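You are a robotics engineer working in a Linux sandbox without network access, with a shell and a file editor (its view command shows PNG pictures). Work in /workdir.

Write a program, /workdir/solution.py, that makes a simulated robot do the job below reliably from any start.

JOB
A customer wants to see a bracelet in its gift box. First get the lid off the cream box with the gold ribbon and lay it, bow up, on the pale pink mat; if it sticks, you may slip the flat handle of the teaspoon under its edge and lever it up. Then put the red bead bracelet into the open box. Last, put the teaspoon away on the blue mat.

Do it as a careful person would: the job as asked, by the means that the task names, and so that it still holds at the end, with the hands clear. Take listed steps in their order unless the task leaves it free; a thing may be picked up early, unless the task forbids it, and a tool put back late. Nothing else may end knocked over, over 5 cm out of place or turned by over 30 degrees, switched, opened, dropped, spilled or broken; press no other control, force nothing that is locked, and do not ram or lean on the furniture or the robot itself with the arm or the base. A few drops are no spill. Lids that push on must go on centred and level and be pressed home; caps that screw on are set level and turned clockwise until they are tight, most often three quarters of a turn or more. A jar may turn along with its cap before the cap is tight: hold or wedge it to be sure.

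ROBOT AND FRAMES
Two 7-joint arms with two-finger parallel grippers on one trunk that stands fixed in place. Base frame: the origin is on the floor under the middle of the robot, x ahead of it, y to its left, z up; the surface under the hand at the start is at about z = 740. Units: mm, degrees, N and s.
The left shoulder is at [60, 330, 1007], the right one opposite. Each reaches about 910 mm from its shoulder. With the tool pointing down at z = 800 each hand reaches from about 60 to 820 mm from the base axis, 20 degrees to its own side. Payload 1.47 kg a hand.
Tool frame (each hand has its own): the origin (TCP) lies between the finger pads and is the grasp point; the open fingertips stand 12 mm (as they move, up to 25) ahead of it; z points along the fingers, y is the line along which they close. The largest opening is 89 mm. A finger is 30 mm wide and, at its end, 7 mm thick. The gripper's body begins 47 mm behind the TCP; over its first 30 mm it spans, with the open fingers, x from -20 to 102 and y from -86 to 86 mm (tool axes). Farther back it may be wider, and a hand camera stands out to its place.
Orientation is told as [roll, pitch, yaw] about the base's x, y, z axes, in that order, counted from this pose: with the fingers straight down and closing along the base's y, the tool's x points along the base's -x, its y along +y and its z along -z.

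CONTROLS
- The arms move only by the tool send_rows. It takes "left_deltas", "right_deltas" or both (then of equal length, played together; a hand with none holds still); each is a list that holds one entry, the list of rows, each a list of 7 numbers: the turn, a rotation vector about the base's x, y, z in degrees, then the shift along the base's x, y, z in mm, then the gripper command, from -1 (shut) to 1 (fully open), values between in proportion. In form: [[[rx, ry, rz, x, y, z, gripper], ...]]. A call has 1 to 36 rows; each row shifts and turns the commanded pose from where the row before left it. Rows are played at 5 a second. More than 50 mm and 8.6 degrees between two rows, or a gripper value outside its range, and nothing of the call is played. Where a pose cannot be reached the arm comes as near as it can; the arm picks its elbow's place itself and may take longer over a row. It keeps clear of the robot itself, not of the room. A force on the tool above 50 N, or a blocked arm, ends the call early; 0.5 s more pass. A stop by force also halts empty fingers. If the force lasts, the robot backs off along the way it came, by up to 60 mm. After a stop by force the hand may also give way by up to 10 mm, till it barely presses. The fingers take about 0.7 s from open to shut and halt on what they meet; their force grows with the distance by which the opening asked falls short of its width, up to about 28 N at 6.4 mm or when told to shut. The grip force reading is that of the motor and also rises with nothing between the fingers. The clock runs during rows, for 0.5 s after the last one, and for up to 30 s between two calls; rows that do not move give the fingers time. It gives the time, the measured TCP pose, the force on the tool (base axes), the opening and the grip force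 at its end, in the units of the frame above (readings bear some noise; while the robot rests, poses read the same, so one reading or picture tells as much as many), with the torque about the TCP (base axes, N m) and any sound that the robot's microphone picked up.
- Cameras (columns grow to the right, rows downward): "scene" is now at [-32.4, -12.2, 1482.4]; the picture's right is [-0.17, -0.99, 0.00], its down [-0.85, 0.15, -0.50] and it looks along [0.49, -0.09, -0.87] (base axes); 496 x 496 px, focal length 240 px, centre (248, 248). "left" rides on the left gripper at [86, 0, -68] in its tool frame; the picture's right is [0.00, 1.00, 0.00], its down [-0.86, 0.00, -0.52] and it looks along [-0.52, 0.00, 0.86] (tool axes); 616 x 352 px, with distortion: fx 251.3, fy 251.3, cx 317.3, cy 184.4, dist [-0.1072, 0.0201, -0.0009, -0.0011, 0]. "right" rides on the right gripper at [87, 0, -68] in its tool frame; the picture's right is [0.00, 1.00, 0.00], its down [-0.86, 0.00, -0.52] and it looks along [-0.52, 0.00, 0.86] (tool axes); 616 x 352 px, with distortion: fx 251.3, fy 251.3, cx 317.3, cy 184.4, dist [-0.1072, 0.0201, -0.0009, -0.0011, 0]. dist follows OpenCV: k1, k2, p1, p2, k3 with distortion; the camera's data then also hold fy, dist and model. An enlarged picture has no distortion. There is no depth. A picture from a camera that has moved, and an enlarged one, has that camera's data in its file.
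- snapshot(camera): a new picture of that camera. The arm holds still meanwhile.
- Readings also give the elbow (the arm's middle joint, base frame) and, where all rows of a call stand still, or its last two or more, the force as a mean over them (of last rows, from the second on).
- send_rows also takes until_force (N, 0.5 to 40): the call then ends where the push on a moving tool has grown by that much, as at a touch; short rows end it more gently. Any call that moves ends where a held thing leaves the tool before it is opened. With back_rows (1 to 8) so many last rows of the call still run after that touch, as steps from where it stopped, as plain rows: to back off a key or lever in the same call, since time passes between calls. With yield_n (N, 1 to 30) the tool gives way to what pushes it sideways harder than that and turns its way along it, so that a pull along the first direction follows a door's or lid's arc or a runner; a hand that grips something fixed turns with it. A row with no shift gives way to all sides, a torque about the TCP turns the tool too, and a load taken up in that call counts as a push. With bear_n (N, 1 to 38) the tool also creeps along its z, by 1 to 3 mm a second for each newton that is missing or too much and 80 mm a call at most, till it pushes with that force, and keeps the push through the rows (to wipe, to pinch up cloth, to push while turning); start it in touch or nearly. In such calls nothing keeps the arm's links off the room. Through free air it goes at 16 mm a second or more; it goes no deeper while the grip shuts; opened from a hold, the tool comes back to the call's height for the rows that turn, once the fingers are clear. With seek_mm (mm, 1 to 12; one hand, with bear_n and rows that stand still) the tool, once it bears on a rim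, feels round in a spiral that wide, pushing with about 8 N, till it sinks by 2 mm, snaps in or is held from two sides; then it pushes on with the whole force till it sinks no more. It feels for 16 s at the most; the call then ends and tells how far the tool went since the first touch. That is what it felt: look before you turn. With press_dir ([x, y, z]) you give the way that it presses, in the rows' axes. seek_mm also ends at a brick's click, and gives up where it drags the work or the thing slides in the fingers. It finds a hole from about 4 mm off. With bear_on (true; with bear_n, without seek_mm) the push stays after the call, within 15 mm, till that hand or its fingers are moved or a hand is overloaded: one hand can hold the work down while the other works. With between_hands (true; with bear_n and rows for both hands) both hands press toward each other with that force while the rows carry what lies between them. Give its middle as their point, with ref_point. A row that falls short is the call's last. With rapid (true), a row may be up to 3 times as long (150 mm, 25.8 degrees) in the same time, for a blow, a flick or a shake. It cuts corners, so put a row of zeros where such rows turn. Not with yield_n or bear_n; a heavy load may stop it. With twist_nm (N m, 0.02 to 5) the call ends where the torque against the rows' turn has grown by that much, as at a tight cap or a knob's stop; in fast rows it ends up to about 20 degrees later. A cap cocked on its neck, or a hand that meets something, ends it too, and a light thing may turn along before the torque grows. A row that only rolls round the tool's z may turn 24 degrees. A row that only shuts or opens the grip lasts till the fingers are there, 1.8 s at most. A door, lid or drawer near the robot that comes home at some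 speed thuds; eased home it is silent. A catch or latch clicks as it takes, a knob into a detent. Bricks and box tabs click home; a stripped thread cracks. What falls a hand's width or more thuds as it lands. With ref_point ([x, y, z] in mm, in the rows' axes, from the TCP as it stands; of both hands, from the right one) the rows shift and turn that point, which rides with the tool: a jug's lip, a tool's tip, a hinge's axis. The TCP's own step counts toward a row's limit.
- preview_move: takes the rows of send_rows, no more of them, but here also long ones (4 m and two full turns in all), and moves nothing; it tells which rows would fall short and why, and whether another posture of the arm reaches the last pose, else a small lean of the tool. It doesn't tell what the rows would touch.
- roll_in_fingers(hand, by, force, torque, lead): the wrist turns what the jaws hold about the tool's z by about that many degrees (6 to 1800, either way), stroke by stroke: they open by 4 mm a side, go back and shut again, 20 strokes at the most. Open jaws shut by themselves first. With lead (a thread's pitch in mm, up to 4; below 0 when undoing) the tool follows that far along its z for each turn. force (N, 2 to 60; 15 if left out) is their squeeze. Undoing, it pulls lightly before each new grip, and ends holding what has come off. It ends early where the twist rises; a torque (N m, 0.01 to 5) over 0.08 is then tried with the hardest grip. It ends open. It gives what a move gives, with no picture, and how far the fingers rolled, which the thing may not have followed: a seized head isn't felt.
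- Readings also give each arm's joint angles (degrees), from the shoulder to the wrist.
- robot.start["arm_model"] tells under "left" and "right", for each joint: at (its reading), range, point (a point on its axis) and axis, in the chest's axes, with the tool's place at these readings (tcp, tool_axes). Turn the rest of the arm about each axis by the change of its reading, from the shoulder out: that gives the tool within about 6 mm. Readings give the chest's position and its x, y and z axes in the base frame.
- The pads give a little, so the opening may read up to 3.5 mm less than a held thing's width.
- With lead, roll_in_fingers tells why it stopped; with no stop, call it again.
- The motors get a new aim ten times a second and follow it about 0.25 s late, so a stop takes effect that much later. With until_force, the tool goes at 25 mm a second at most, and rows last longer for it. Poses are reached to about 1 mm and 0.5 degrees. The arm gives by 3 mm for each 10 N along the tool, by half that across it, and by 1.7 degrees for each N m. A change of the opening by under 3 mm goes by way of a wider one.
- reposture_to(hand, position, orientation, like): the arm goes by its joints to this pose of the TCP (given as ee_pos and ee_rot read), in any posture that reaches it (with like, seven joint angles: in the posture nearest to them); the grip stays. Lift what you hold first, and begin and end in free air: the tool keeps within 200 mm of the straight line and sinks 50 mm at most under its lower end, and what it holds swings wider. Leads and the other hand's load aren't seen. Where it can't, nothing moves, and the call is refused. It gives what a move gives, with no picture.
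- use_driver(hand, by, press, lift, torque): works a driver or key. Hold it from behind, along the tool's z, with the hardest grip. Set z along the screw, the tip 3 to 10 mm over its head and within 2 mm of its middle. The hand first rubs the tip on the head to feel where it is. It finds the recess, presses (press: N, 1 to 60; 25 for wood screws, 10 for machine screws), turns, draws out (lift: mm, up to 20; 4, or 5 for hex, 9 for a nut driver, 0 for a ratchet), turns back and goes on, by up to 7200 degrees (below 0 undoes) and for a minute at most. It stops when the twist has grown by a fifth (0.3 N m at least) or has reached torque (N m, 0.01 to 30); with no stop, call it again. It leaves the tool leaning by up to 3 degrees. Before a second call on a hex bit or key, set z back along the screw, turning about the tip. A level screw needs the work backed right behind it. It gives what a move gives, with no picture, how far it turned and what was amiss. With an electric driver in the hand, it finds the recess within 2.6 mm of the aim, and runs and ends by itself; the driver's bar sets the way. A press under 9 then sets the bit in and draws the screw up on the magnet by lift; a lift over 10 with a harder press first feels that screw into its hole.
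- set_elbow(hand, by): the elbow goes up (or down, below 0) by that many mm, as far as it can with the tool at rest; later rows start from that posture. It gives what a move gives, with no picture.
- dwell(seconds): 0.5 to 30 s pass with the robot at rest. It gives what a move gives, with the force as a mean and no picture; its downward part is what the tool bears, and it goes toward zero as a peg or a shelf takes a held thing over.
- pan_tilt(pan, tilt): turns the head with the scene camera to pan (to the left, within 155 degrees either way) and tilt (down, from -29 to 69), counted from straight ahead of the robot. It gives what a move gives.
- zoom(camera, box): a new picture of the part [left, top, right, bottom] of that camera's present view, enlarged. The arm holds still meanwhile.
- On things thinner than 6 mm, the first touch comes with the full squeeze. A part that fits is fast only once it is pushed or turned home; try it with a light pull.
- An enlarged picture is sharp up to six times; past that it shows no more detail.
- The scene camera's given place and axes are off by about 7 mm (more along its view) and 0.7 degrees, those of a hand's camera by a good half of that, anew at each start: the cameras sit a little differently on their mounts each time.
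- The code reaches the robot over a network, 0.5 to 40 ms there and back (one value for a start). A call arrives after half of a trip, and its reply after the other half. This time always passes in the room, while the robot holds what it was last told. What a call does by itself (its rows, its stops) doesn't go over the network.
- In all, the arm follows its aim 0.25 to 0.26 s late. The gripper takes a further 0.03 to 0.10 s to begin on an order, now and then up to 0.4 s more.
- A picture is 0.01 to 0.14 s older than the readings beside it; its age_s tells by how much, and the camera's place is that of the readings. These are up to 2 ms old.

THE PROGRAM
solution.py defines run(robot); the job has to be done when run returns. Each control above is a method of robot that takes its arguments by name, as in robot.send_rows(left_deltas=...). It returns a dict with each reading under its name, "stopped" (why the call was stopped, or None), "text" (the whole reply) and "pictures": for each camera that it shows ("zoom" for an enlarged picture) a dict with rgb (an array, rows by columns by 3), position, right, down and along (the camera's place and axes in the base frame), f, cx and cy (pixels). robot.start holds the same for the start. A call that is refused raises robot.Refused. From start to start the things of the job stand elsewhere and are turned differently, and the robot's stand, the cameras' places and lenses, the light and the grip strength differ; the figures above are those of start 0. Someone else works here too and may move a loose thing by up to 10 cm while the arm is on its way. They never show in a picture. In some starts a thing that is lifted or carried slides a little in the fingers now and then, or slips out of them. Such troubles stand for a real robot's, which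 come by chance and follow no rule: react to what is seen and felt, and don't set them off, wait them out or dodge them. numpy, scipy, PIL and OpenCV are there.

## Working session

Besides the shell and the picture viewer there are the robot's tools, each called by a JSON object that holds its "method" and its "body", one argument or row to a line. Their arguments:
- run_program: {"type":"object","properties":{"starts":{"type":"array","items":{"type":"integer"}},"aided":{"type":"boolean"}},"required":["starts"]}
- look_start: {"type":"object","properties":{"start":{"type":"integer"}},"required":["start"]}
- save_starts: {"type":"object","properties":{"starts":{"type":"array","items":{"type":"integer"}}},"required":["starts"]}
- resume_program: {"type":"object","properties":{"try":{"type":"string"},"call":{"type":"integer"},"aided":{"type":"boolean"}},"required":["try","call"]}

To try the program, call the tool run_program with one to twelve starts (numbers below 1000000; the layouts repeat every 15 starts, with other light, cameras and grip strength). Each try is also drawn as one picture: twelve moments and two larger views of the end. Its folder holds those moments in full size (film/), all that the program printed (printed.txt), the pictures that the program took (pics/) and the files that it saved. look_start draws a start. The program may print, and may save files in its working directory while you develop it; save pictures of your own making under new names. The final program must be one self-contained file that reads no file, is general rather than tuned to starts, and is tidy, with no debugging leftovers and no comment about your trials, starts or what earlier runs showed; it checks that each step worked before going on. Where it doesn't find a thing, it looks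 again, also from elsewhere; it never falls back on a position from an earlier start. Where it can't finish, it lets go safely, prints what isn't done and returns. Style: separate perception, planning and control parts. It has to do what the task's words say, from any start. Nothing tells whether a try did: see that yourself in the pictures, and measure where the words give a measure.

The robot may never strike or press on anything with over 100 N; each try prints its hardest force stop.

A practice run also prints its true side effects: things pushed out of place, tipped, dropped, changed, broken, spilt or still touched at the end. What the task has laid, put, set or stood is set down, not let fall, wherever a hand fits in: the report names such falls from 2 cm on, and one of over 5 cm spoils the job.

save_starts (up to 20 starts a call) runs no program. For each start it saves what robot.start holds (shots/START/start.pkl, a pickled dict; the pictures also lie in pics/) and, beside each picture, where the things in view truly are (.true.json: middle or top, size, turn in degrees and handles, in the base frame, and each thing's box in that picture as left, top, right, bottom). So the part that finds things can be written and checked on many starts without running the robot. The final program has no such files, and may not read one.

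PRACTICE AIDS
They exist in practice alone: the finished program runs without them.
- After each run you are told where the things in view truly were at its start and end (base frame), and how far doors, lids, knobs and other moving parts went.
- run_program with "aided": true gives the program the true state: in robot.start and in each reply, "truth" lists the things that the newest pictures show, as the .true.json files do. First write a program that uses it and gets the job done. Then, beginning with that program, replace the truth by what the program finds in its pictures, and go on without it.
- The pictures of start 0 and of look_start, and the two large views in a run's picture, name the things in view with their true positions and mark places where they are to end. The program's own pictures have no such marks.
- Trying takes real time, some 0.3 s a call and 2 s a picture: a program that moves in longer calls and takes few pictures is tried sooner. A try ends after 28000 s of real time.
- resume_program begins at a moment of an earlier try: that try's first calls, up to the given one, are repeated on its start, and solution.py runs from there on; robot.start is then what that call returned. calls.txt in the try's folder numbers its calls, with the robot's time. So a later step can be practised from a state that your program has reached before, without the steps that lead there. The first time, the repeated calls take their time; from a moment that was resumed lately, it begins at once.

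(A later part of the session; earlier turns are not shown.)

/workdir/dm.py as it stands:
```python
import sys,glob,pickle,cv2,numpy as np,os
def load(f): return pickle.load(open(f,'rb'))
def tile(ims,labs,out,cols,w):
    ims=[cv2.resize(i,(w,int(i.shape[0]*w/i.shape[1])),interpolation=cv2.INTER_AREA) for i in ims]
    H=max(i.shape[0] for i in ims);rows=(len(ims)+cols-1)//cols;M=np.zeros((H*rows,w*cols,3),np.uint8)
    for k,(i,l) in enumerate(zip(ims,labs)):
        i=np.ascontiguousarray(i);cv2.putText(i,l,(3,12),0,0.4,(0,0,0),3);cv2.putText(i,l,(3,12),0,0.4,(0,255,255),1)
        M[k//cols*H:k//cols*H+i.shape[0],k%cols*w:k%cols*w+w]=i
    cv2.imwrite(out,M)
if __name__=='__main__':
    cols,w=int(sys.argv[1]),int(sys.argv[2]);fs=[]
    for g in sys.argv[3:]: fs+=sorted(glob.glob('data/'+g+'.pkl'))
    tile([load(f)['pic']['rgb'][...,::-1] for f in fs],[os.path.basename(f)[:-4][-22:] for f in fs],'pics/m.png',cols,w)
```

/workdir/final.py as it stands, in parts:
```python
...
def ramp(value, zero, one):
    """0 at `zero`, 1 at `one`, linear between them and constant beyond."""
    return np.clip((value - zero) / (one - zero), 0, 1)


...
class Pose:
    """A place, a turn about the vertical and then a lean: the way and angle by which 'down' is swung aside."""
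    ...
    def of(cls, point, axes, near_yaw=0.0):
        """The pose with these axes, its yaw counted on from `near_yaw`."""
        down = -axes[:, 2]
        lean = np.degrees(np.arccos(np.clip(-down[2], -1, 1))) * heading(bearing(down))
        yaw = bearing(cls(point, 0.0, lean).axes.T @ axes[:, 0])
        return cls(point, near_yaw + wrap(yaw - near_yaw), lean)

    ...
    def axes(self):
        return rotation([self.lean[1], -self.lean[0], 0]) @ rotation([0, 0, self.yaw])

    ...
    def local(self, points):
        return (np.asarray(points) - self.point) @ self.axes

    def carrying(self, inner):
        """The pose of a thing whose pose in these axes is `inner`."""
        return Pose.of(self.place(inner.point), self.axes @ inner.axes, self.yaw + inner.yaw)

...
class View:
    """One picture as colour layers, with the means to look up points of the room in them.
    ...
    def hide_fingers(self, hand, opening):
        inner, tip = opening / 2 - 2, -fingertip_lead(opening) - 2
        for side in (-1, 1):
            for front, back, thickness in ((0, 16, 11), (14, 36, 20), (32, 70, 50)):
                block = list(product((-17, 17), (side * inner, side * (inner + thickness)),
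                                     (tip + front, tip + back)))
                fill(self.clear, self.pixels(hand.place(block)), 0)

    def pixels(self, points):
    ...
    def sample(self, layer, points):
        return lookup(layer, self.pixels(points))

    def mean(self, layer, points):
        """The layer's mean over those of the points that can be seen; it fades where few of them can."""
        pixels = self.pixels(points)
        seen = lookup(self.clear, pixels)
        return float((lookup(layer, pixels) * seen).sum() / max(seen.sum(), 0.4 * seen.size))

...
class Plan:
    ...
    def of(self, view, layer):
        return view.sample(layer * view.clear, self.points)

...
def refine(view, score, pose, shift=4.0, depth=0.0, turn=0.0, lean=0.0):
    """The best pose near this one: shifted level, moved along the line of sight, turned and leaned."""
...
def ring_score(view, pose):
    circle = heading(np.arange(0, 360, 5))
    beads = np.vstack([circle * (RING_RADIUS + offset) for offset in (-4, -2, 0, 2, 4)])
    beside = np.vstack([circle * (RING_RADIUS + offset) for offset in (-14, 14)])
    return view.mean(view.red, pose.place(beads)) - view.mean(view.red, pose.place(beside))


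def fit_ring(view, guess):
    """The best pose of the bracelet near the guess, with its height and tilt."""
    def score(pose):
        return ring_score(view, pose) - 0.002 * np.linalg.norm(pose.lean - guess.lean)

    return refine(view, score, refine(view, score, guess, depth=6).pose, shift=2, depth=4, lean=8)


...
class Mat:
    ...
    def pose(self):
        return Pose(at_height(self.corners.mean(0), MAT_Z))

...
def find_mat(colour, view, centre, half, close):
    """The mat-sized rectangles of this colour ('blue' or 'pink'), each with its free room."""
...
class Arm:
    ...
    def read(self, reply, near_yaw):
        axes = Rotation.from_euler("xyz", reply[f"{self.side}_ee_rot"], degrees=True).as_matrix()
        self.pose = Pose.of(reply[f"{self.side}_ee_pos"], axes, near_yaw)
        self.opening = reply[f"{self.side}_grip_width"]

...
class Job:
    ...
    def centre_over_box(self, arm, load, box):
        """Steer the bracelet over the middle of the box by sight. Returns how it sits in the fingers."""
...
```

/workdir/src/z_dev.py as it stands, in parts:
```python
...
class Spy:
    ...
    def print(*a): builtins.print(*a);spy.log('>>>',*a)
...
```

View /workdir/pics/m.png

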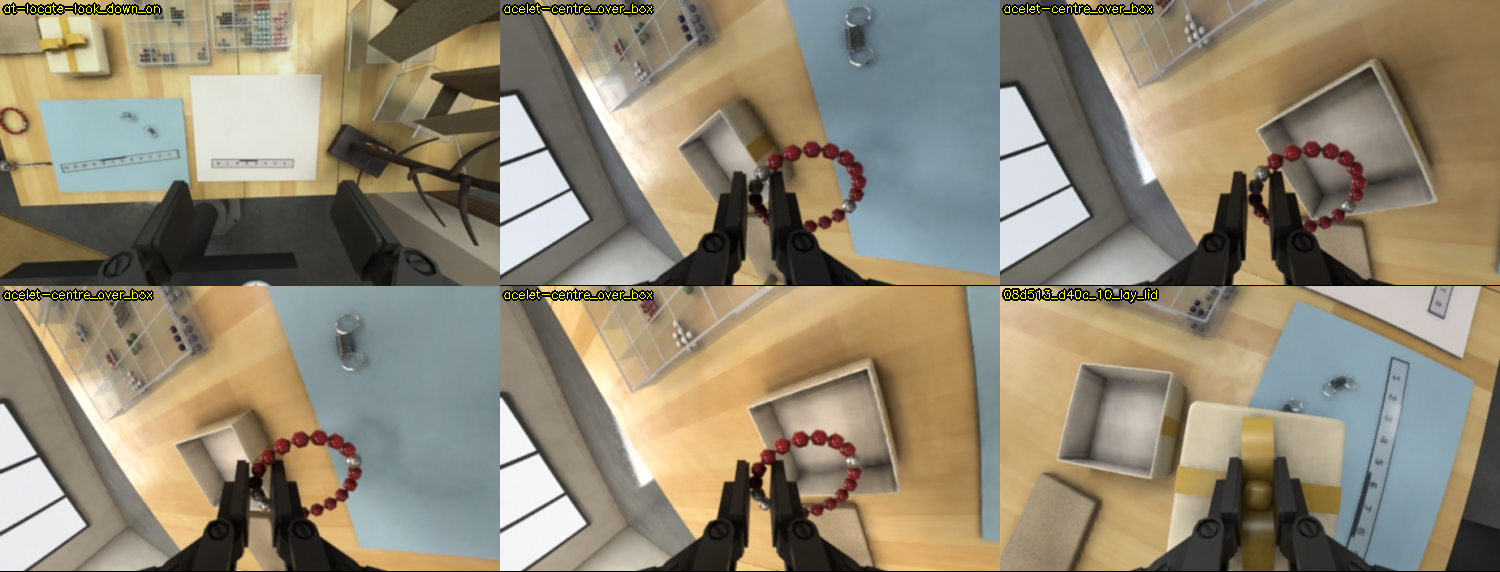

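```bash
cd /workdir; cat > ev2.py <<'EOF'
import glob,pickle,sys,time,os
exec(open('final.py').read())
cv2.setNumThreads(1)
np.set_printoptions(precision=1,suppress=True,linewidth=170)
def load(f):
    d=pickle.load(open(f,'rb'));c=d['cam']
    if c=='scene':return d,View(d['pic'])
    r=d['reading'][c];d['hand']=Pose.of(r[c+'_ee_pos'],Rotation.from_euler('xyz',r[c+'_ee_rot'],degrees=True).as_matrix())
    if 'errors' in d:e=np.median(d['errors'][c],0) if d['errors'][c] else np.zeros(3)
    else:
        fn=f"data/{f[5:].split('_')[0]}.{c}.npy";e=np.load(fn) if os.path.exists(fn) else np.zeros(3)
    v=View(d['pic'],d['hand'].axes@e);v.hide_fingers(d['hand'],r[c+'_grip_width']);return d,v
def true(d,n):
    return next((t for t in d['truth'] or [] if t['name']==n),None)
EOF
cat > t1.py <<'EOF'
exec(open('ev2.py').read())
fs=sorted(glob.glob('data/*centre_over_box.pkl')+glob.glob('data/*ringover.pkl'))
for R in (30.2,29.3):
  RING_RADIUS=R;E=[];E2=[];I=[]
  for f in fs:
    d,v=load(f);t=true(d,'red stock bracelet');h=d['hand']
    if not t or d['reading']['left']['left_grip_width']<5:continue
    C=np.array(t['centre']);I.append(h.local(C));g=h.carrying(Pose([0,30,-22]))
    sc=lambda p:ring_score(v,p)-0.002*np.linalg.norm(p.lean-g.lean)
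    s=refine(v,sc,refine(v,sc,g).pose,shift=2,lean=8);E.append([*(s.pose.point-C),s.pose.tilt-t['tilt'],s.score*100])
    s=fit_ring(v,g);E2.append([*(s.pose.point-C),s.pose.tilt-t['tilt'],s.score*100])
  print(R,len(E),'in hand',np.mean(I,0),np.std(I,0));print(' nodepth',np.mean(E,0),np.std(E,0),np.min(E,0));print(' depth',np.mean(E2,0),np.std(E2,0))
  for pat in('*ringnear','*ringlow','*ringfarz','*box_bracelet-pick'):
    E=[]
    for f in sorted(glob.glob(f'data/{pat}.pkl')):
        d,v=load(f);t=true(d,'red stock bracelet')
        if t:s=fit_ring(v,Pose(t['centre']));E.append([*(s.pose.point-t['centre']),s.pose.tilt,s.score*100])
    print('  ',pat,len(E),np.mean(E,0),np.std(E,0))
EOF
python t1.py
```

```text
30.2 24 in hand [  0.1  28.9 -21.7] [0.4 0.5 1. ]
 nodepth [ 0.2 -0.9 -0.8  0.3 59.1] [1.5 1.2 0.9 2.4 4. ] [-2.  -2.6 -2.6 -3.9 52.4]
 depth [ 1.8  2.7 -7.  -1.  62.7] [1.2 2.2 4.5 3.  3.7]
   *ringnear 14 [ 0.2  0.2 -1.2  1.2 60.6] [0.7 0.7 1.3 1.  2.7]
   *ringlow 12 [ 0.3  0.8 -2.1  1.2 61.4] [1.  0.7 1.2 1.1 2.9]
   *ringfarz 14 [ 0.1  0.4  0.4  0.5 59.1] [1.1 1.2 1.3 0.6 1.7]
   *box_bracelet-pick 10 [ 0.6  0.1 -1.5  0.8 59.2] [1.  0.9 1.2 0.7 1.3]
29.3 24 in hand [  0.1  28.9 -21.7] [0.4 0.5 1. ]
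 nodepth [-1.  -1.6 -0.8  0.6 59.6] [1.3 1.2 0.9 2.1 4. ] [-2.9 -3.7 -2.6 -3.5 51.4]
 depth [ 0.3  0.6 -4.7 -1.  61.7] [1.3 2.2 3.9 2.6 3.7]
   *ringnear 14 [-2.4 -0.5  2.9  0.8 59.2] [0.7 0.7 1.1 1.1 2.7]
   *ringlow 12 [-2.4 -0.3  1.3  0.9 60. ] [1.1 0.6 1.6 1.  2.8]
   *ringfarz 14 [-3.6 -0.3  7.7  0.5 57.7] [1.3 1.1 1.7 0.5 1.6]
   *box_bracelet-pick 10 [-1.7  0.6  2.3  0.8 57.7] [0.9 1.  2.  0.7 1.3]
```

```bash
cd /workdir; cat > t2.py <<'EOF'
exec(open('ev2.py').read())
from dm import tile
ims=[];labs=[]
for f in sorted(glob.glob('data/54c744a_527b_04*')+glob.glob('data/69f61e8_1cd1_04*')):
    d,v=load(f);t=true(d,'pink bead mat');m=find_mat('pink',v,np.array(t['centre'],float),110,True)[0]
    im=d['pic']['rgb'][...,::-1].copy();cv2.polylines(im,[v.pixels(np.c_[m.corners,[744]*4]).round().astype(np.int32)],True,(0,0,255),1)
    ims+=[im,(np.dstack([v.pink*v.clear,ramp(v.yellow,-.2,-.26),ramp(v.light,-.15,0)])*255).astype(np.uint8)];labs+=[f[5:20],'B pink G yellow R light']
    for x in(-125,-110,-60,0,60,125):
        P=np.array(t['centre'])+[x,0,2];print(x,[round(float(v.sample(l,P[None])[0]),2) for l in(v.yellow,v.warm,v.light)],end='; ')
    print(m.corners.tolist())
tile(ims,labs,'pics/m.png',2,616)
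EOF
python t2.py
```

```text
-125 [-0.32, -0.12, 0.3]; -110 [-0.32, -0.12, 0.31]; -60 [-0.33, -0.12, 0.32]; 0 [-0.33, -0.13, 0.33]; 60 [-0.33, -0.13, 0.34]; 125 [-0.33, -0.13, 0.33]; [[447.65155029296875, -503.4614562988281], [750.006103515625, -510.7471008300781], [757.810546875, -186.86288452148438], [455.45599365234375, -179.57723999023438]]
-125 [-0.32, -0.11, 0.33]; -110 [-0.32, -0.12, 0.32]; -60 [-0.32, -0.11, 0.33]; 0 [-0.32, -0.12, 0.34]; 60 [-0.32, -0.12, 0.34]; 125 [-0.32, -0.11, 0.34]; [[247.54681396484375, -506.04986572265625], [521.197509765625, -514.8773193359375], [531.6299438476562, -191.47198486328125], [257.979248046875, -182.64453125]]
```

View /workdir/pics/m.png

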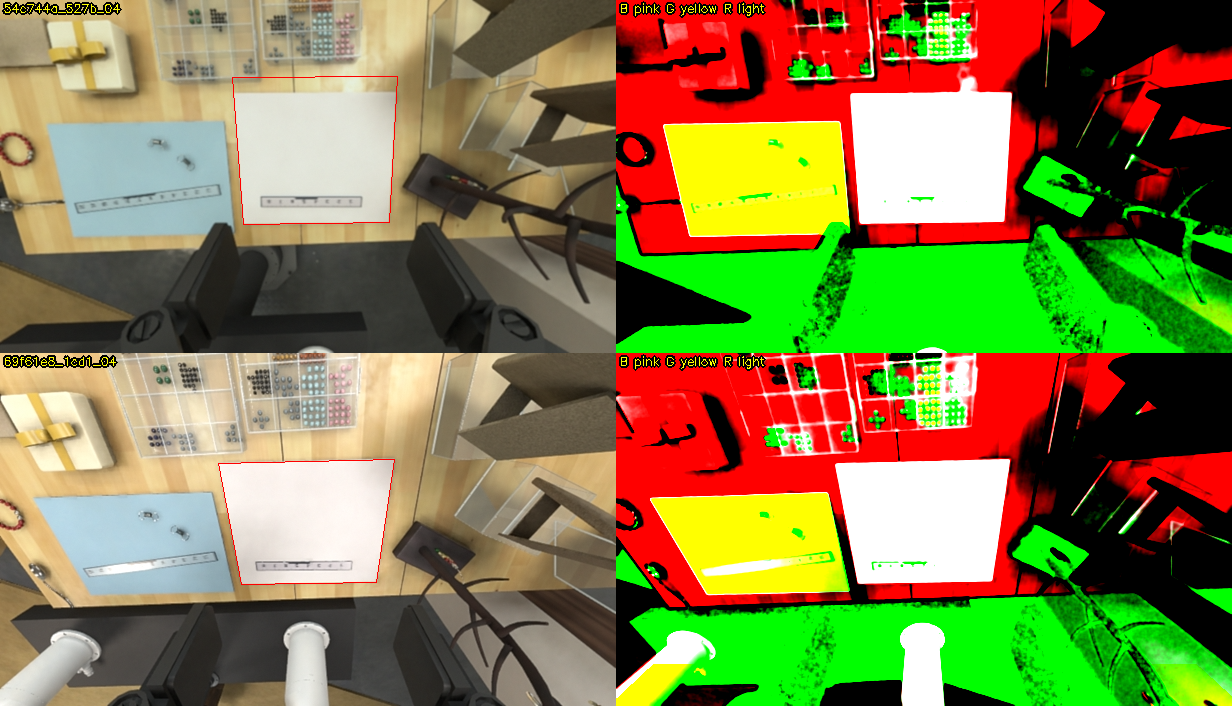

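```bash
cd /workdir && wc -l src/*.py && cat src/a_head.py src/b_see.py
```

```text
  134 src/a_head.py
  382 src/b_see.py
  206 src/c_plan.py
  154 src/d_ctl.py
  286 src/e_job.py
   67 src/z_dev.py
 1229 total
"""Show a bracelet in its gift box: lid onto the pink mat, bracelet into the box, spoon onto the blue mat.

The file has four parts: perception (pictures -> where things are), planning (things -> hand poses),
control (hand poses -> robot calls) and the job, which ties them together and checks every step.
Lengths are in mm, angles in degrees, forces in N; places are in the base frame.
"""
from dataclasses import dataclass, replace
from functools import cached_property, partial
from itertools import pairwise, product
from typing import Callable

import cv2
import numpy as np
from scipy import ndimage, optimize
from scipy.spatial.transform import Rotation

# The desk and the things of the job.
DESK_Z = 740.0
MAT_Z = DESK_Z + 4.0
BOX_SIDE, BOX_HEIGHT, BOX_WALL = 101.0, 42.0, 2.0
RIM_Z = DESK_Z + BOX_HEIGHT
LID_SIDE, LID_SKIRT, LID_SEATED_Z = 109.0, 29.0, RIM_Z + 3.0
RIBBON_WIDTH, BOW_LENGTH, BOW_HEIGHT = 18.0, 92.0, 23.0
BOW_SKEW = 98.0                                   # from the ribbon's line to the bow's
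RING_RADIUS, BEAD_RADIUS = 30.2, 5.5
SPOON_LENGTH, BOWL_LENGTH, BOWL_WIDTH, SPOON_RISE = 140.0, 46.0, 29.0, 8.0

# The robot.
SHOULDERS = {"left": np.array([60.0, 330.0, 1007.0]), "right": np.array([60.0, -330.0, 1007.0])}
HANDED = {"left": 1, "right": -1}
WRIST_SETBACK, WRIST_OFFSET, FULL_REACH = 247.0, 76.0, 648.0
CAMERA_PLACE, CAMERA_SLANT = np.array([-86.0, 0.0, 68.0]), 31.0       # in the axes of the hand's Pose
CAMERA_CHIN = np.array([[-102.0, -35.0, 47.0], [-102.0, 35.0, 47.0]])
FINGER_HALF_WIDTH = 15.0
FULL_OPENING = 89.0
FINGERS_DOWN = np.diag([-1.0, 1.0, -1.0])
UP = np.array([0.0, 0.0, 1.0])


def heading(angle):
    """The level unit vector (or vectors) at this angle from the base's x axis."""
    angle = np.radians(angle)
    return np.stack([np.cos(angle), np.sin(angle), np.zeros_like(angle)], axis=-1)


def bearing(vector):
    return float(np.degrees(np.arctan2(vector[1], vector[0])))


def wrap(angle, period=360.0):
    return (angle + period / 2) % period - period / 2


def rotation(vector):
    return Rotation.from_rotvec(vector, degrees=True).as_matrix()


def at_height(point, z):
    return np.array([point[0], point[1], z], float)


def level_distance(a, b):
    return float(np.hypot(a[0] - b[0], a[1] - b[1]))


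def ramp(value, zero, one):
    """0 at `zero`, 1 at `one`, linear between them and constant beyond."""
    return np.clip((value - zero) / (one - zero), 0, 1)


def fingertip_lead(opening):
    """How far the fingertips stand ahead of the TCP."""
    return float(np.interp(opening, [0, 15, 30, 45, 60, 75, 89], [24.4, 25.1, 24.8, 23.5, 21.1, 17.2, 12.2]))


@dataclass(frozen=True, eq=False)
class Pose:
    """A place, a turn about the vertical and then a lean: the way and angle by which 'down' is swung aside."""
    point: np.ndarray
    yaw: float = 0.0
    lean: np.ndarray = (0.0, 0.0)

    def __post_init__(self):
        object.__setattr__(self, "point", np.array(self.point, float))
        object.__setattr__(self, "lean", np.array(self.lean, float)[:2])

    @classmethod
    def of(cls, point, axes, near_yaw=0.0):
        """The pose with these axes, its yaw counted on from `near_yaw`."""
        down = -axes[:, 2]
        lean = np.degrees(np.arccos(np.clip(-down[2], -1, 1))) * heading(bearing(down))
        yaw = bearing(cls(point, 0.0, lean).axes.T @ axes[:, 0])
        return cls(point, near_yaw + wrap(yaw - near_yaw), lean)

    @cached_property
    def axes(self):
        return rotation([self.lean[1], -self.lean[0], 0]) @ rotation([0, 0, self.yaw])

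    @property
    def tool_axes(self):
        """The tool frame of a hand in this pose."""
        return self.axes @ FINGERS_DOWN

    @property
    def tilt(self):
        return float(np.linalg.norm(self.lean))

    def place(self, local):
        return self.point + np.asarray(local) @ self.axes.T

    def local(self, points):
        return (np.asarray(points) - self.point) @ self.axes

    def carrying(self, inner):
        """The pose of a thing whose pose in these axes is `inner`."""
        return Pose.of(self.place(inner.point), self.axes @ inner.axes, self.yaw + inner.yaw)

    def relative(self, other):
        """The other pose in these axes."""
        return Pose.of(self.local(other.point), self.axes.T @ other.axes, other.yaw - self.yaw)

    def gap(self, other):
        """The distance and the angle that lie between two poses."""
        return (float(np.linalg.norm(other.point - self.point)),
                float(abs(other.yaw - self.yaw) + np.linalg.norm(other.lean - self.lean)))

    def shifted(self, shift):
        return replace(self, point=self.point + shift)

    def towards(self, other, share):
        return Pose(self.point + share * (other.point - self.point), self.yaw + share * (other.yaw - self.yaw),
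                    self.lean + share * (other.lean - self.lean))


# ======================================================================================== perception

class View:
    """One picture as colour layers, with the means to look up points of the room in them.

    The layers are logarithms of colour ratios, counted from the colour of the desk's wood in the
    same picture, so that exposure and colour cast drop out.
    """

    def __init__(self, picture, camera_shift=0.0):
        self.camera = picture
        self.origin = np.array(picture["position"], float) + camera_shift
        self.axes = np.array([picture["right"], picture["down"], picture["along"]], float)
        rgb = cv2.GaussianBlur(picture["rgb"].astype(np.float32), (0, 0), 0.7)
        red, green, blue = cv2.split(np.log(rgb + 8))
        yellow, warm = green - blue, red - green
        wood = (yellow > 0.2) & (yellow < 0.55) & (warm > 0.03) & (warm < 0.35) & (rgb[..., 1] > 90)
        self.yellow = yellow - (np.median(yellow[wood]) if wood.mean() > 0.02 else 0.33)
        self.warm = warm - (np.median(warm[wood]) if wood.mean() > 0.02 else 0.15)
        self.light = green - (np.median(green[wood]) if wood.mean() > 0.02 else 5.2)
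        self.clear = np.ones(green.shape, np.float32)

    def hide_fingers(self, hand, opening):
        inner, tip = opening / 2 - 2, -fingertip_lead(opening) - 2
        for side in (-1, 1):
            for front, back, thickness in ((0, 16, 11), (14, 36, 20), (32, 70, 50)):
                block = list(product((-17, 17), (side * inner, side * (inner + thickness)),
                                     (tip + front, tip + back)))
                fill(self.clear, self.pixels(hand.place(block)), 0)

    def pixels(self, points):
        camera = self.camera
        local = (np.asarray(points) - self.origin) @ self.axes.T
        flat = local[..., :2] / np.maximum(local[..., 2:], 1.0)
        if camera.get("dist") is not None:
            square = np.minimum((flat ** 2).sum(-1, keepdims=True), 4.0)
            flat = flat * (1 + camera["dist"][0] * square + camera["dist"][1] * square ** 2)
        return flat * [camera["f"], camera.get("fy", camera["f"])] + [camera["cx"], camera["cy"]]

    def window(self, centre, half):
        """The part of the picture, in its own proportions, that shows at least so much round the point."""
        size = np.array(self.clear.shape[::-1])
        reach = size * min(half * self.camera["f"] / np.linalg.norm(centre - self.origin) / size.min(), 0.5)
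        middle = np.clip(self.pixels(centre), reach, size - reach)
        return [round(edge) for edge in (*(middle - reach), *(middle + reach))]

    def sample(self, layer, points):
        return lookup(layer, self.pixels(points))

    def mean(self, layer, points):
        """The layer's mean over those of the points that can be seen; it fades where few of them can."""
        pixels = self.pixels(points)
        seen = lookup(self.clear, pixels)
        return float((lookup(layer, pixels) * seen).sum() / max(seen.sum(), 0.4 * seen.size))

    @cached_property
    def gold(self):
        return ramp(self.yellow, 0.08, 0.2) * ramp(self.warm, 0.25, 0.18) * ramp(self.light, -1.2, -0.9)

    @cached_property
    def pale(self):
        return ramp(self.yellow, -0.06, -0.16) * ramp(self.light, -1.2, -0.9) * (1 - self.blue)

    @cached_property
    def red(self):
        return ramp(self.warm, 0.15, 0.4) * ramp(self.warm + self.yellow, -0.2, 0.0)

    @cached_property
    def blue(self):
        return ramp(self.warm, -0.19, -0.25) * ramp(self.yellow, -0.25, -0.31) * ramp(self.light, -0.6, -0.4)

    @cached_property
    def pink(self):
        return ramp(self.yellow, -0.2, -0.26) * ramp(self.light, -0.15, 0.0) * (1 - self.blue)

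    @cached_property
    def steel(self):
        """Grey or dark: neither wood nor the blue mat."""
        grey = ramp(-self.yellow + 0.15 * ramp(self.light, -0.1, -0.7), 0.12, 0.26)
        return grey * (1 - self.blue) * (1 - self.red)


def lookup(layer, pixels):
    pixels = np.asarray(pixels, np.float32)
    table = pixels if pixels.ndim == 3 else pixels.reshape(1, -1, 2)
    return cv2.remap(layer, table, None, cv2.INTER_LINEAR).reshape(pixels.shape[:-1])


def fill(image, pixels, value):
    """Paint the convex hull of the pixels."""
    hull = cv2.convexHull(np.clip(pixels * 16, -1e6, 1e6).round().astype(np.int32))
    cv2.fillConvexPoly(image, hull, value, shift=4)


class Plan:
    """A level square grid around a point, on which a view's layers appear as from straight above."""

    def __init__(self, centre, half, step):
        self.step = step
        line = np.arange(-half, half + step / 2, step)
        self.points = centre + np.stack([*np.meshgrid(line, line), np.zeros((line.size,) * 2)], axis=-1)

    def of(self, view, layer):
        return view.sample(layer * view.clear, self.points)

    def kernel(self, half):
        """The x and y offsets of the cells of a filter that reaches so far."""
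        count = int(half / self.step)
        return np.mgrid[-count:count + 1, -count:count + 1][::-1] * self.step

    def disc(self, radius):
        return (np.hypot(*self.kernel(radius)) <= radius).astype(np.uint8)

    def cells(self, points):
        return (np.asarray(points)[..., :2] - self.points[0, 0, :2]) / self.step

    def peaks(self, score, count, least):
        """The cells of the highest local maxima, best first."""
        tops = np.argwhere((score == ndimage.maximum_filter(score, int(50 / self.step))) & (score > least))
        return sorted(map(tuple, tops), key=lambda cell: -score[cell])[:count]


def average(layer, mask):
    return cv2.filter2D(layer, -1, (mask / mask.sum()).astype(np.float32), borderType=cv2.BORDER_CONSTANT)


@dataclass(frozen=True)
class Sighting:
    pose: Pose
    score: float


def ranked(sightings, least=-np.inf):
    return sorted((seen for seen in sightings if seen.score >= least), key=lambda seen: -seen.score)


def climb(score, start, steps):
    """The nearest summit of the score and its height. A value whose first step is zero stays as it is."""
    moves = np.diag(steps)[np.flatnonzero(steps)]
    taken = np.zeros(len(moves))
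    for size in (1.0, -0.5):
        simplex = taken + size * np.vstack([np.zeros(len(moves)), np.eye(len(moves))])
        result = optimize.minimize(lambda trial: -score(start + trial @ moves), taken, method="Nelder-Mead",
                                   options={"initial_simplex": simplex, "xatol": 0.05, "fatol": 1e-3})
        taken = result.x
    return start + taken @ moves, -float(result.fun)


def refine(view, score, pose, shift=4.0, depth=0.0, turn=0.0, lean=0.0):
    """The best pose near this one: shifted level, moved along the line of sight, turned and leaned."""
    ray = (pose.point - view.origin) / np.linalg.norm(pose.point - view.origin)

    def changed(change):
        return Pose(pose.point + [*change[:2], 0] + change[2] * ray, pose.yaw + change[3], pose.lean + change[4:])

    change, best = climb(lambda change: score(changed(change)), np.zeros(6), [shift, shift, depth, turn, lean, lean])
    return Sighting(changed(change), best)


def cuboid(side, height):
    """The corners of a square block that hangs under the origin."""
    return np.array(list(product((-side / 2, side / 2), (-side / 2, side / 2), (0, -height))))


def square(side):
    """A level grid of points that covers a square round the origin."""
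    line = np.linspace(-side / 2, side / 2, 7)
    return np.array(list(product(line, line, (0,))))


def outline_steps(view, layer, corners):
    """By how much the layer rises outward across a convex body's outline, and each sample's weight."""
    hull = cv2.convexHull(view.pixels(corners).astype(np.float32))[:, 0]
    sides = np.roll(hull, -1, axis=0) - hull
    lengths = np.linalg.norm(sides, axis=1)[:, None] + 1e-6
    outward = (sides[:, ::-1] * [1, -1] / lengths)[:, None]
    rim = hull[:, None] + np.linspace(0.08, 0.92, 12)[:, None] * sides[:, None]
    gaps = max(1.0, lengths.sum() / 400) * np.array([1.0, 2.5, 5.5])[:, None, None, None]
    inside, outside = rim - gaps * outward, rim + gaps * outward
    weights = lookup(view.clear, inside) * lookup(view.clear, outside) * lengths / (36 * lengths.sum())
    return lookup(layer, outside) - lookup(layer, inside), weights


def outline_contrast(view, corners):
    """How much of the outline of a convex body lies on a step in the picture's yellowness (0 to 1)."""
    steps, weights = outline_steps(view, view.yellow, corners)
    return float((ramp(abs(steps), 0.02, 0.16) * weights).sum() / max(weights.sum(), 0.5))


def mount_error(view, hand, opening):
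    """How far a hand camera sits off its given place, in the hand's axes, from the dark fingertips' outline."""
    brightness = np.minimum(np.exp(view.light), 0.7)
    tip = -fingertip_lead(opening)
    tips = [np.array(list(product((-FINGER_HALF_WIDTH, FINGER_HALF_WIDTH),
                                  (side * opening / 2, side * (opening / 2 + 7)), (tip, tip + 12))))
            for side in (-1, 1)]

    def score(error):
        outlines = [outline_steps(view, brightness, hand.place(corners - error)) for corners in tips]
        return np.mean([(np.maximum(steps, 0) * weights).sum() for steps, weights in outlines])

    error, best = climb(score, max(np.array(list(product(range(-12, 13, 3), repeat=3))), key=score), [2, 2, 2])
    return error if best > 0.17 else None


def gold_parts():
    """The ribbon and bow as convex bodies, from the middle of the lid's top; x runs along the ribbon."""
    half, edge = RIBBON_WIDTH / 2, LID_SIDE / 2
    along, across = heading(BOW_SKEW), heading(BOW_SKEW + 90)
    turns = heading(np.arange(0, 360, 30))
    radius = BOW_LENGTH / 4
    loop = radius * (1 + turns[:, :1]) * along + BOW_HEIGHT / 2 * (1 + turns[:, 1:2]) * UP
    loop = np.vstack([loop + half * across, loop - half * across])
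    band = np.array(list(product((-edge, edge), (-half, half), (0,))))
    skirt = np.array(list(product((edge,), (-half, half), (0, -LID_SKIRT))))
    return [band, loop, loop * [-1, -1, 1]], {1: skirt, -1: skirt * [-1, 1, 1]}


def fit_lid(view, guesses, tilted):
    """The best pose of the lid near the guesses, by the gold that it should show and by its outline."""
    on_top, on_skirt = gold_parts()
    frame = view.pixels(guesses[0].place(cuboid(LID_SIDE + 50, 70) + 30 * UP))
    low = np.maximum(frame.min(0), 0).astype(int)
    high = np.minimum(frame.max(0), view.clear.shape[::-1]).astype(int)
    if (high - low).min() < 8:
        return Sighting(guesses[0], 0.0)
    clear = view.clear[low[1]:high[1], low[0]:high[0]]
    gold = view.gold[low[1]:high[1], low[0]:high[0]] * clear
    gold_area = gold.sum()

    def score(pose):
        eye = pose.local(view.origin)
        expected = np.zeros_like(gold)
        for part in on_top + [skirt for side, skirt in on_skirt.items() if side * eye[0] > LID_SIDE / 2]:
            fill(expected, view.pixels(pose.place(part)) - low, 1)
        overlap = 2 * np.vdot(expected, gold) / (np.vdot(expected, clear) + gold_area + 1)
        return 0.7 * overlap + 0.3 * outline_contrast(view, pose.place(cuboid(LID_SIDE, LID_SKIRT)))

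    guesses = sorted(guesses, key=score, reverse=True)
    rivals = [guesses[0]] + [guess for guess in guesses if abs(wrap(guess.yaw - guesses[0].yaw, 180)) > 45][:1]
    fits = [refine(view, score, guess, turn=6, depth=8 if tilted else 0) for guess in rivals]
    best = ranked(fits)[0]
    if tilted:
        leaning = ranked(refine(view, score, fit.pose, turn=3, depth=6, lean=10) for fit in fits)[0]
        if leaning.score > best.score + 0.02:
            best = leaning
    return best


def find_lid(view, centre, half, close):
    """The middle of the lid's top and the line of its ribbon. A close view also tells its height and tilt."""
    plan = Plan(centre, half + 60, 3.0)
    gold, pale = plan.of(view, view.gold), plan.of(view, view.pale)
    likeness = np.minimum(average(gold, plan.disc(35)), average(pale, plan.disc(60)))
    sightings = []
    for cell in plan.peaks(likeness * average(gold, plan.disc(24)), 2, 0.03):
        sightings.append(fit_lid(view, [Pose(plan.points[cell], yaw) for yaw in range(0, 180, 10)], close))
    return ranked(sightings, 0.55)


def find_box(view, centre, half, close):
    """The middle of the open box's rim and the line of one side."""
    plan = Plan(at_height(centre, RIM_Z), half + 80, 3.0)
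    pale = plan.of(view, view.pale)
    lining = np.maximum(view.pale, view.red) - view.gold

    def score(pose):
        filled = view.mean(lining, pose.place(square(BOX_SIDE - 20)))
        return outline_contrast(view, pose.place(cuboid(BOX_SIDE, BOX_HEIGHT))) * filled

    sightings = []
    for cell in plan.peaks(2 * average(pale, plan.disc(55)) - average(pale, plan.disc(85)), 3, 0.4):
        guesses = [Pose(plan.points[cell] + [x, y, 0], yaw)
                   for x, y, yaw in product((-10, 0, 10), (-10, 0, 10), range(0, 90, 10))]
        sightings.append(refine(view, score, max(guesses, key=score), turn=5, depth=4))
    return ranked([seen for seen in sightings if abs(seen.pose.point[2] - RIM_Z) < (20 if close else 40)], 0.5)


def ring_score(view, pose):
    circle = heading(np.arange(0, 360, 5))
    beads = np.vstack([circle * (RING_RADIUS + offset) for offset in (-4, -2, 0, 2, 4)])
    beside = np.vstack([circle * (RING_RADIUS + offset) for offset in (-14, 14)])
    return view.mean(view.red, pose.place(beads)) - view.mean(view.red, pose.place(beside))


def fit_ring(view, guess):
    """The best pose of the bracelet near the guess, with its height and tilt."""
    def score(pose):
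        return ring_score(view, pose) - 0.002 * np.linalg.norm(pose.lean - guess.lean)

    return refine(view, score, refine(view, score, guess, depth=6).pose, shift=2, depth=4, lean=8)


def find_ring(view, centre, half, close):
    """The middle of the red bracelet. A close view also tells its height and tilt."""
    plan = Plan(centre, half + 50, 2.0)
    red = plan.of(view, view.red)
    radius = np.hypot(*plan.kernel(RING_RADIUS + 8))
    likeness = average(red, abs(radius - RING_RADIUS) < 7) - average(red, radius < RING_RADIUS - 14)
    guesses = [Pose(plan.points[cell]) for cell in plan.peaks(likeness, 2, 0.1)]
    if close:
        return ranked([fit_ring(view, guess) for guess in guesses], 0.35)
    return ranked([refine(view, partial(ring_score, view), guess) for guess in guesses], 0.25)


def spoon_zones(x, y):
    """Masks over offsets from the spoon's middle (x toward the bowl): bowl, round it, handle, either side."""
    tip = SPOON_LENGTH / 2
    neck = tip - BOWL_LENGTH

    def oval(margin):
        return np.hypot((x - tip + BOWL_LENGTH / 2) / (BOWL_LENGTH / 2 + margin), y / (BOWL_WIDTH / 2 + margin)) < 1

    stem = (x > -tip + 2) & (x < neck - 4)
    return [oval(-1), oval(9) & ~oval(2) & ((x > neck + 15) | (abs(y) > 6)), stem & (abs(y) < 3),
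            stem & (y > 6) & (y < 12), stem & (y < -6) & (y > -12)]


def spoon_likeness(bowl, round_bowl, handle, left, right):
    parts = bowl - round_bowl, handle - np.maximum(left, right)
    return (2 * np.minimum(*parts) + np.maximum(*parts)) / 3


def find_spoon(view, centre, half, close):
    """The middle of the spoon and the way that its bowl points."""
    plan = Plan(centre, half + 80, 2.0)
    dark = plan.of(view, (view.light < -0.55).astype(np.float32))
    floor = cv2.dilate(cv2.morphologyEx(dark, cv2.MORPH_OPEN, plan.disc(11)), plan.disc(2))
    steel = plan.of(view, view.steel) * (1 - 0.7 * floor) + 0.3 * (1 - view.sample(view.clear, plan.points))
    x, y = plan.kernel(SPOON_LENGTH / 2 + 10)
    yaws = np.arange(0, 360, 6)
    likeness = np.array([spoon_likeness(*(average(steel, zone) for zone in spoon_zones(c * x + s * y, c * y - s * x)))
                         for c, s, _ in heading(yaws)])
    zones = [np.stack([x[zone], y[zone], 0 * x[zone]], axis=-1) for zone in spoon_zones(x, y)]

    def score(pose):
        return spoon_likeness(*(lookup(steel, plan.cells(pose.place(zone))).mean() for zone in zones))

    guesses = [Pose(plan.points[cell], yaws[likeness.argmax(0)[cell]]) for cell in plan.peaks(likeness.max(0), 3, 0.15)]
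    return ranked([refine(view, score, guess, shift=2, turn=3) for guess in guesses], 0.45 if close else 0.3)


@dataclass(frozen=True, eq=False)
class Mat:
    plan: Plan
    corners: np.ndarray
    room: np.ndarray                                  # per cell: how far the mat's edge or a thing on it is

    @property
    def pose(self):
        return Pose(at_height(self.corners.mean(0), MAT_Z))

    def room_at(self, points):
        return lookup(self.room, self.plan.cells(points))

    def margin(self, points):
        """How far inside the mat's edge the outermost of the points lies."""
        return min(cv2.pointPolygonTest(self.corners, (float(x), float(y)), True) for x, y, _ in points)


def find_mat(colour, view, centre, half, close):
    """The mat-sized rectangles of this colour ('blue' or 'pink'), each with its free room."""
    plan = Plan(centre, half + 200, 2.0)
    coloured = plan.of(view, getattr(view, colour)) > 0.5
    light = view.sample(view.light, plan.points)
    marks = abs(light - cv2.GaussianBlur(light, (0, 0), 2.5)) > 0.04
    patches = cv2.morphologyEx(coloured.astype(np.uint8), cv2.MORPH_OPEN, plan.disc(8))
    contours, _ = cv2.findContours(patches, cv2.RETR_EXTERNAL, cv2.CHAIN_APPROX_SIMPLE)
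    mats = []
    for contour in sorted(contours, key=cv2.contourArea, reverse=True):
        rectangle = cv2.minAreaRect(contour)
        sides = np.array(rectangle[1]) * plan.step
        filled = cv2.contourArea(contour) / max(np.prod(rectangle[1]), 1)
        if sides.min() > (200 if close else 150) and sides.max() < 450 and filled > (0.75 if close else 0.6):
            cells = cv2.boxPoints(rectangle)
            free = np.zeros_like(patches)
            fill(free, cells, 1)
            room = cv2.distanceTransform(free * (coloured & ~marks), cv2.DIST_L2, 5) * plan.step
            mats.append(Mat(plan, (cells * plan.step + plan.points[0, 0, :2]).astype(np.float32), room))
    return mats
```

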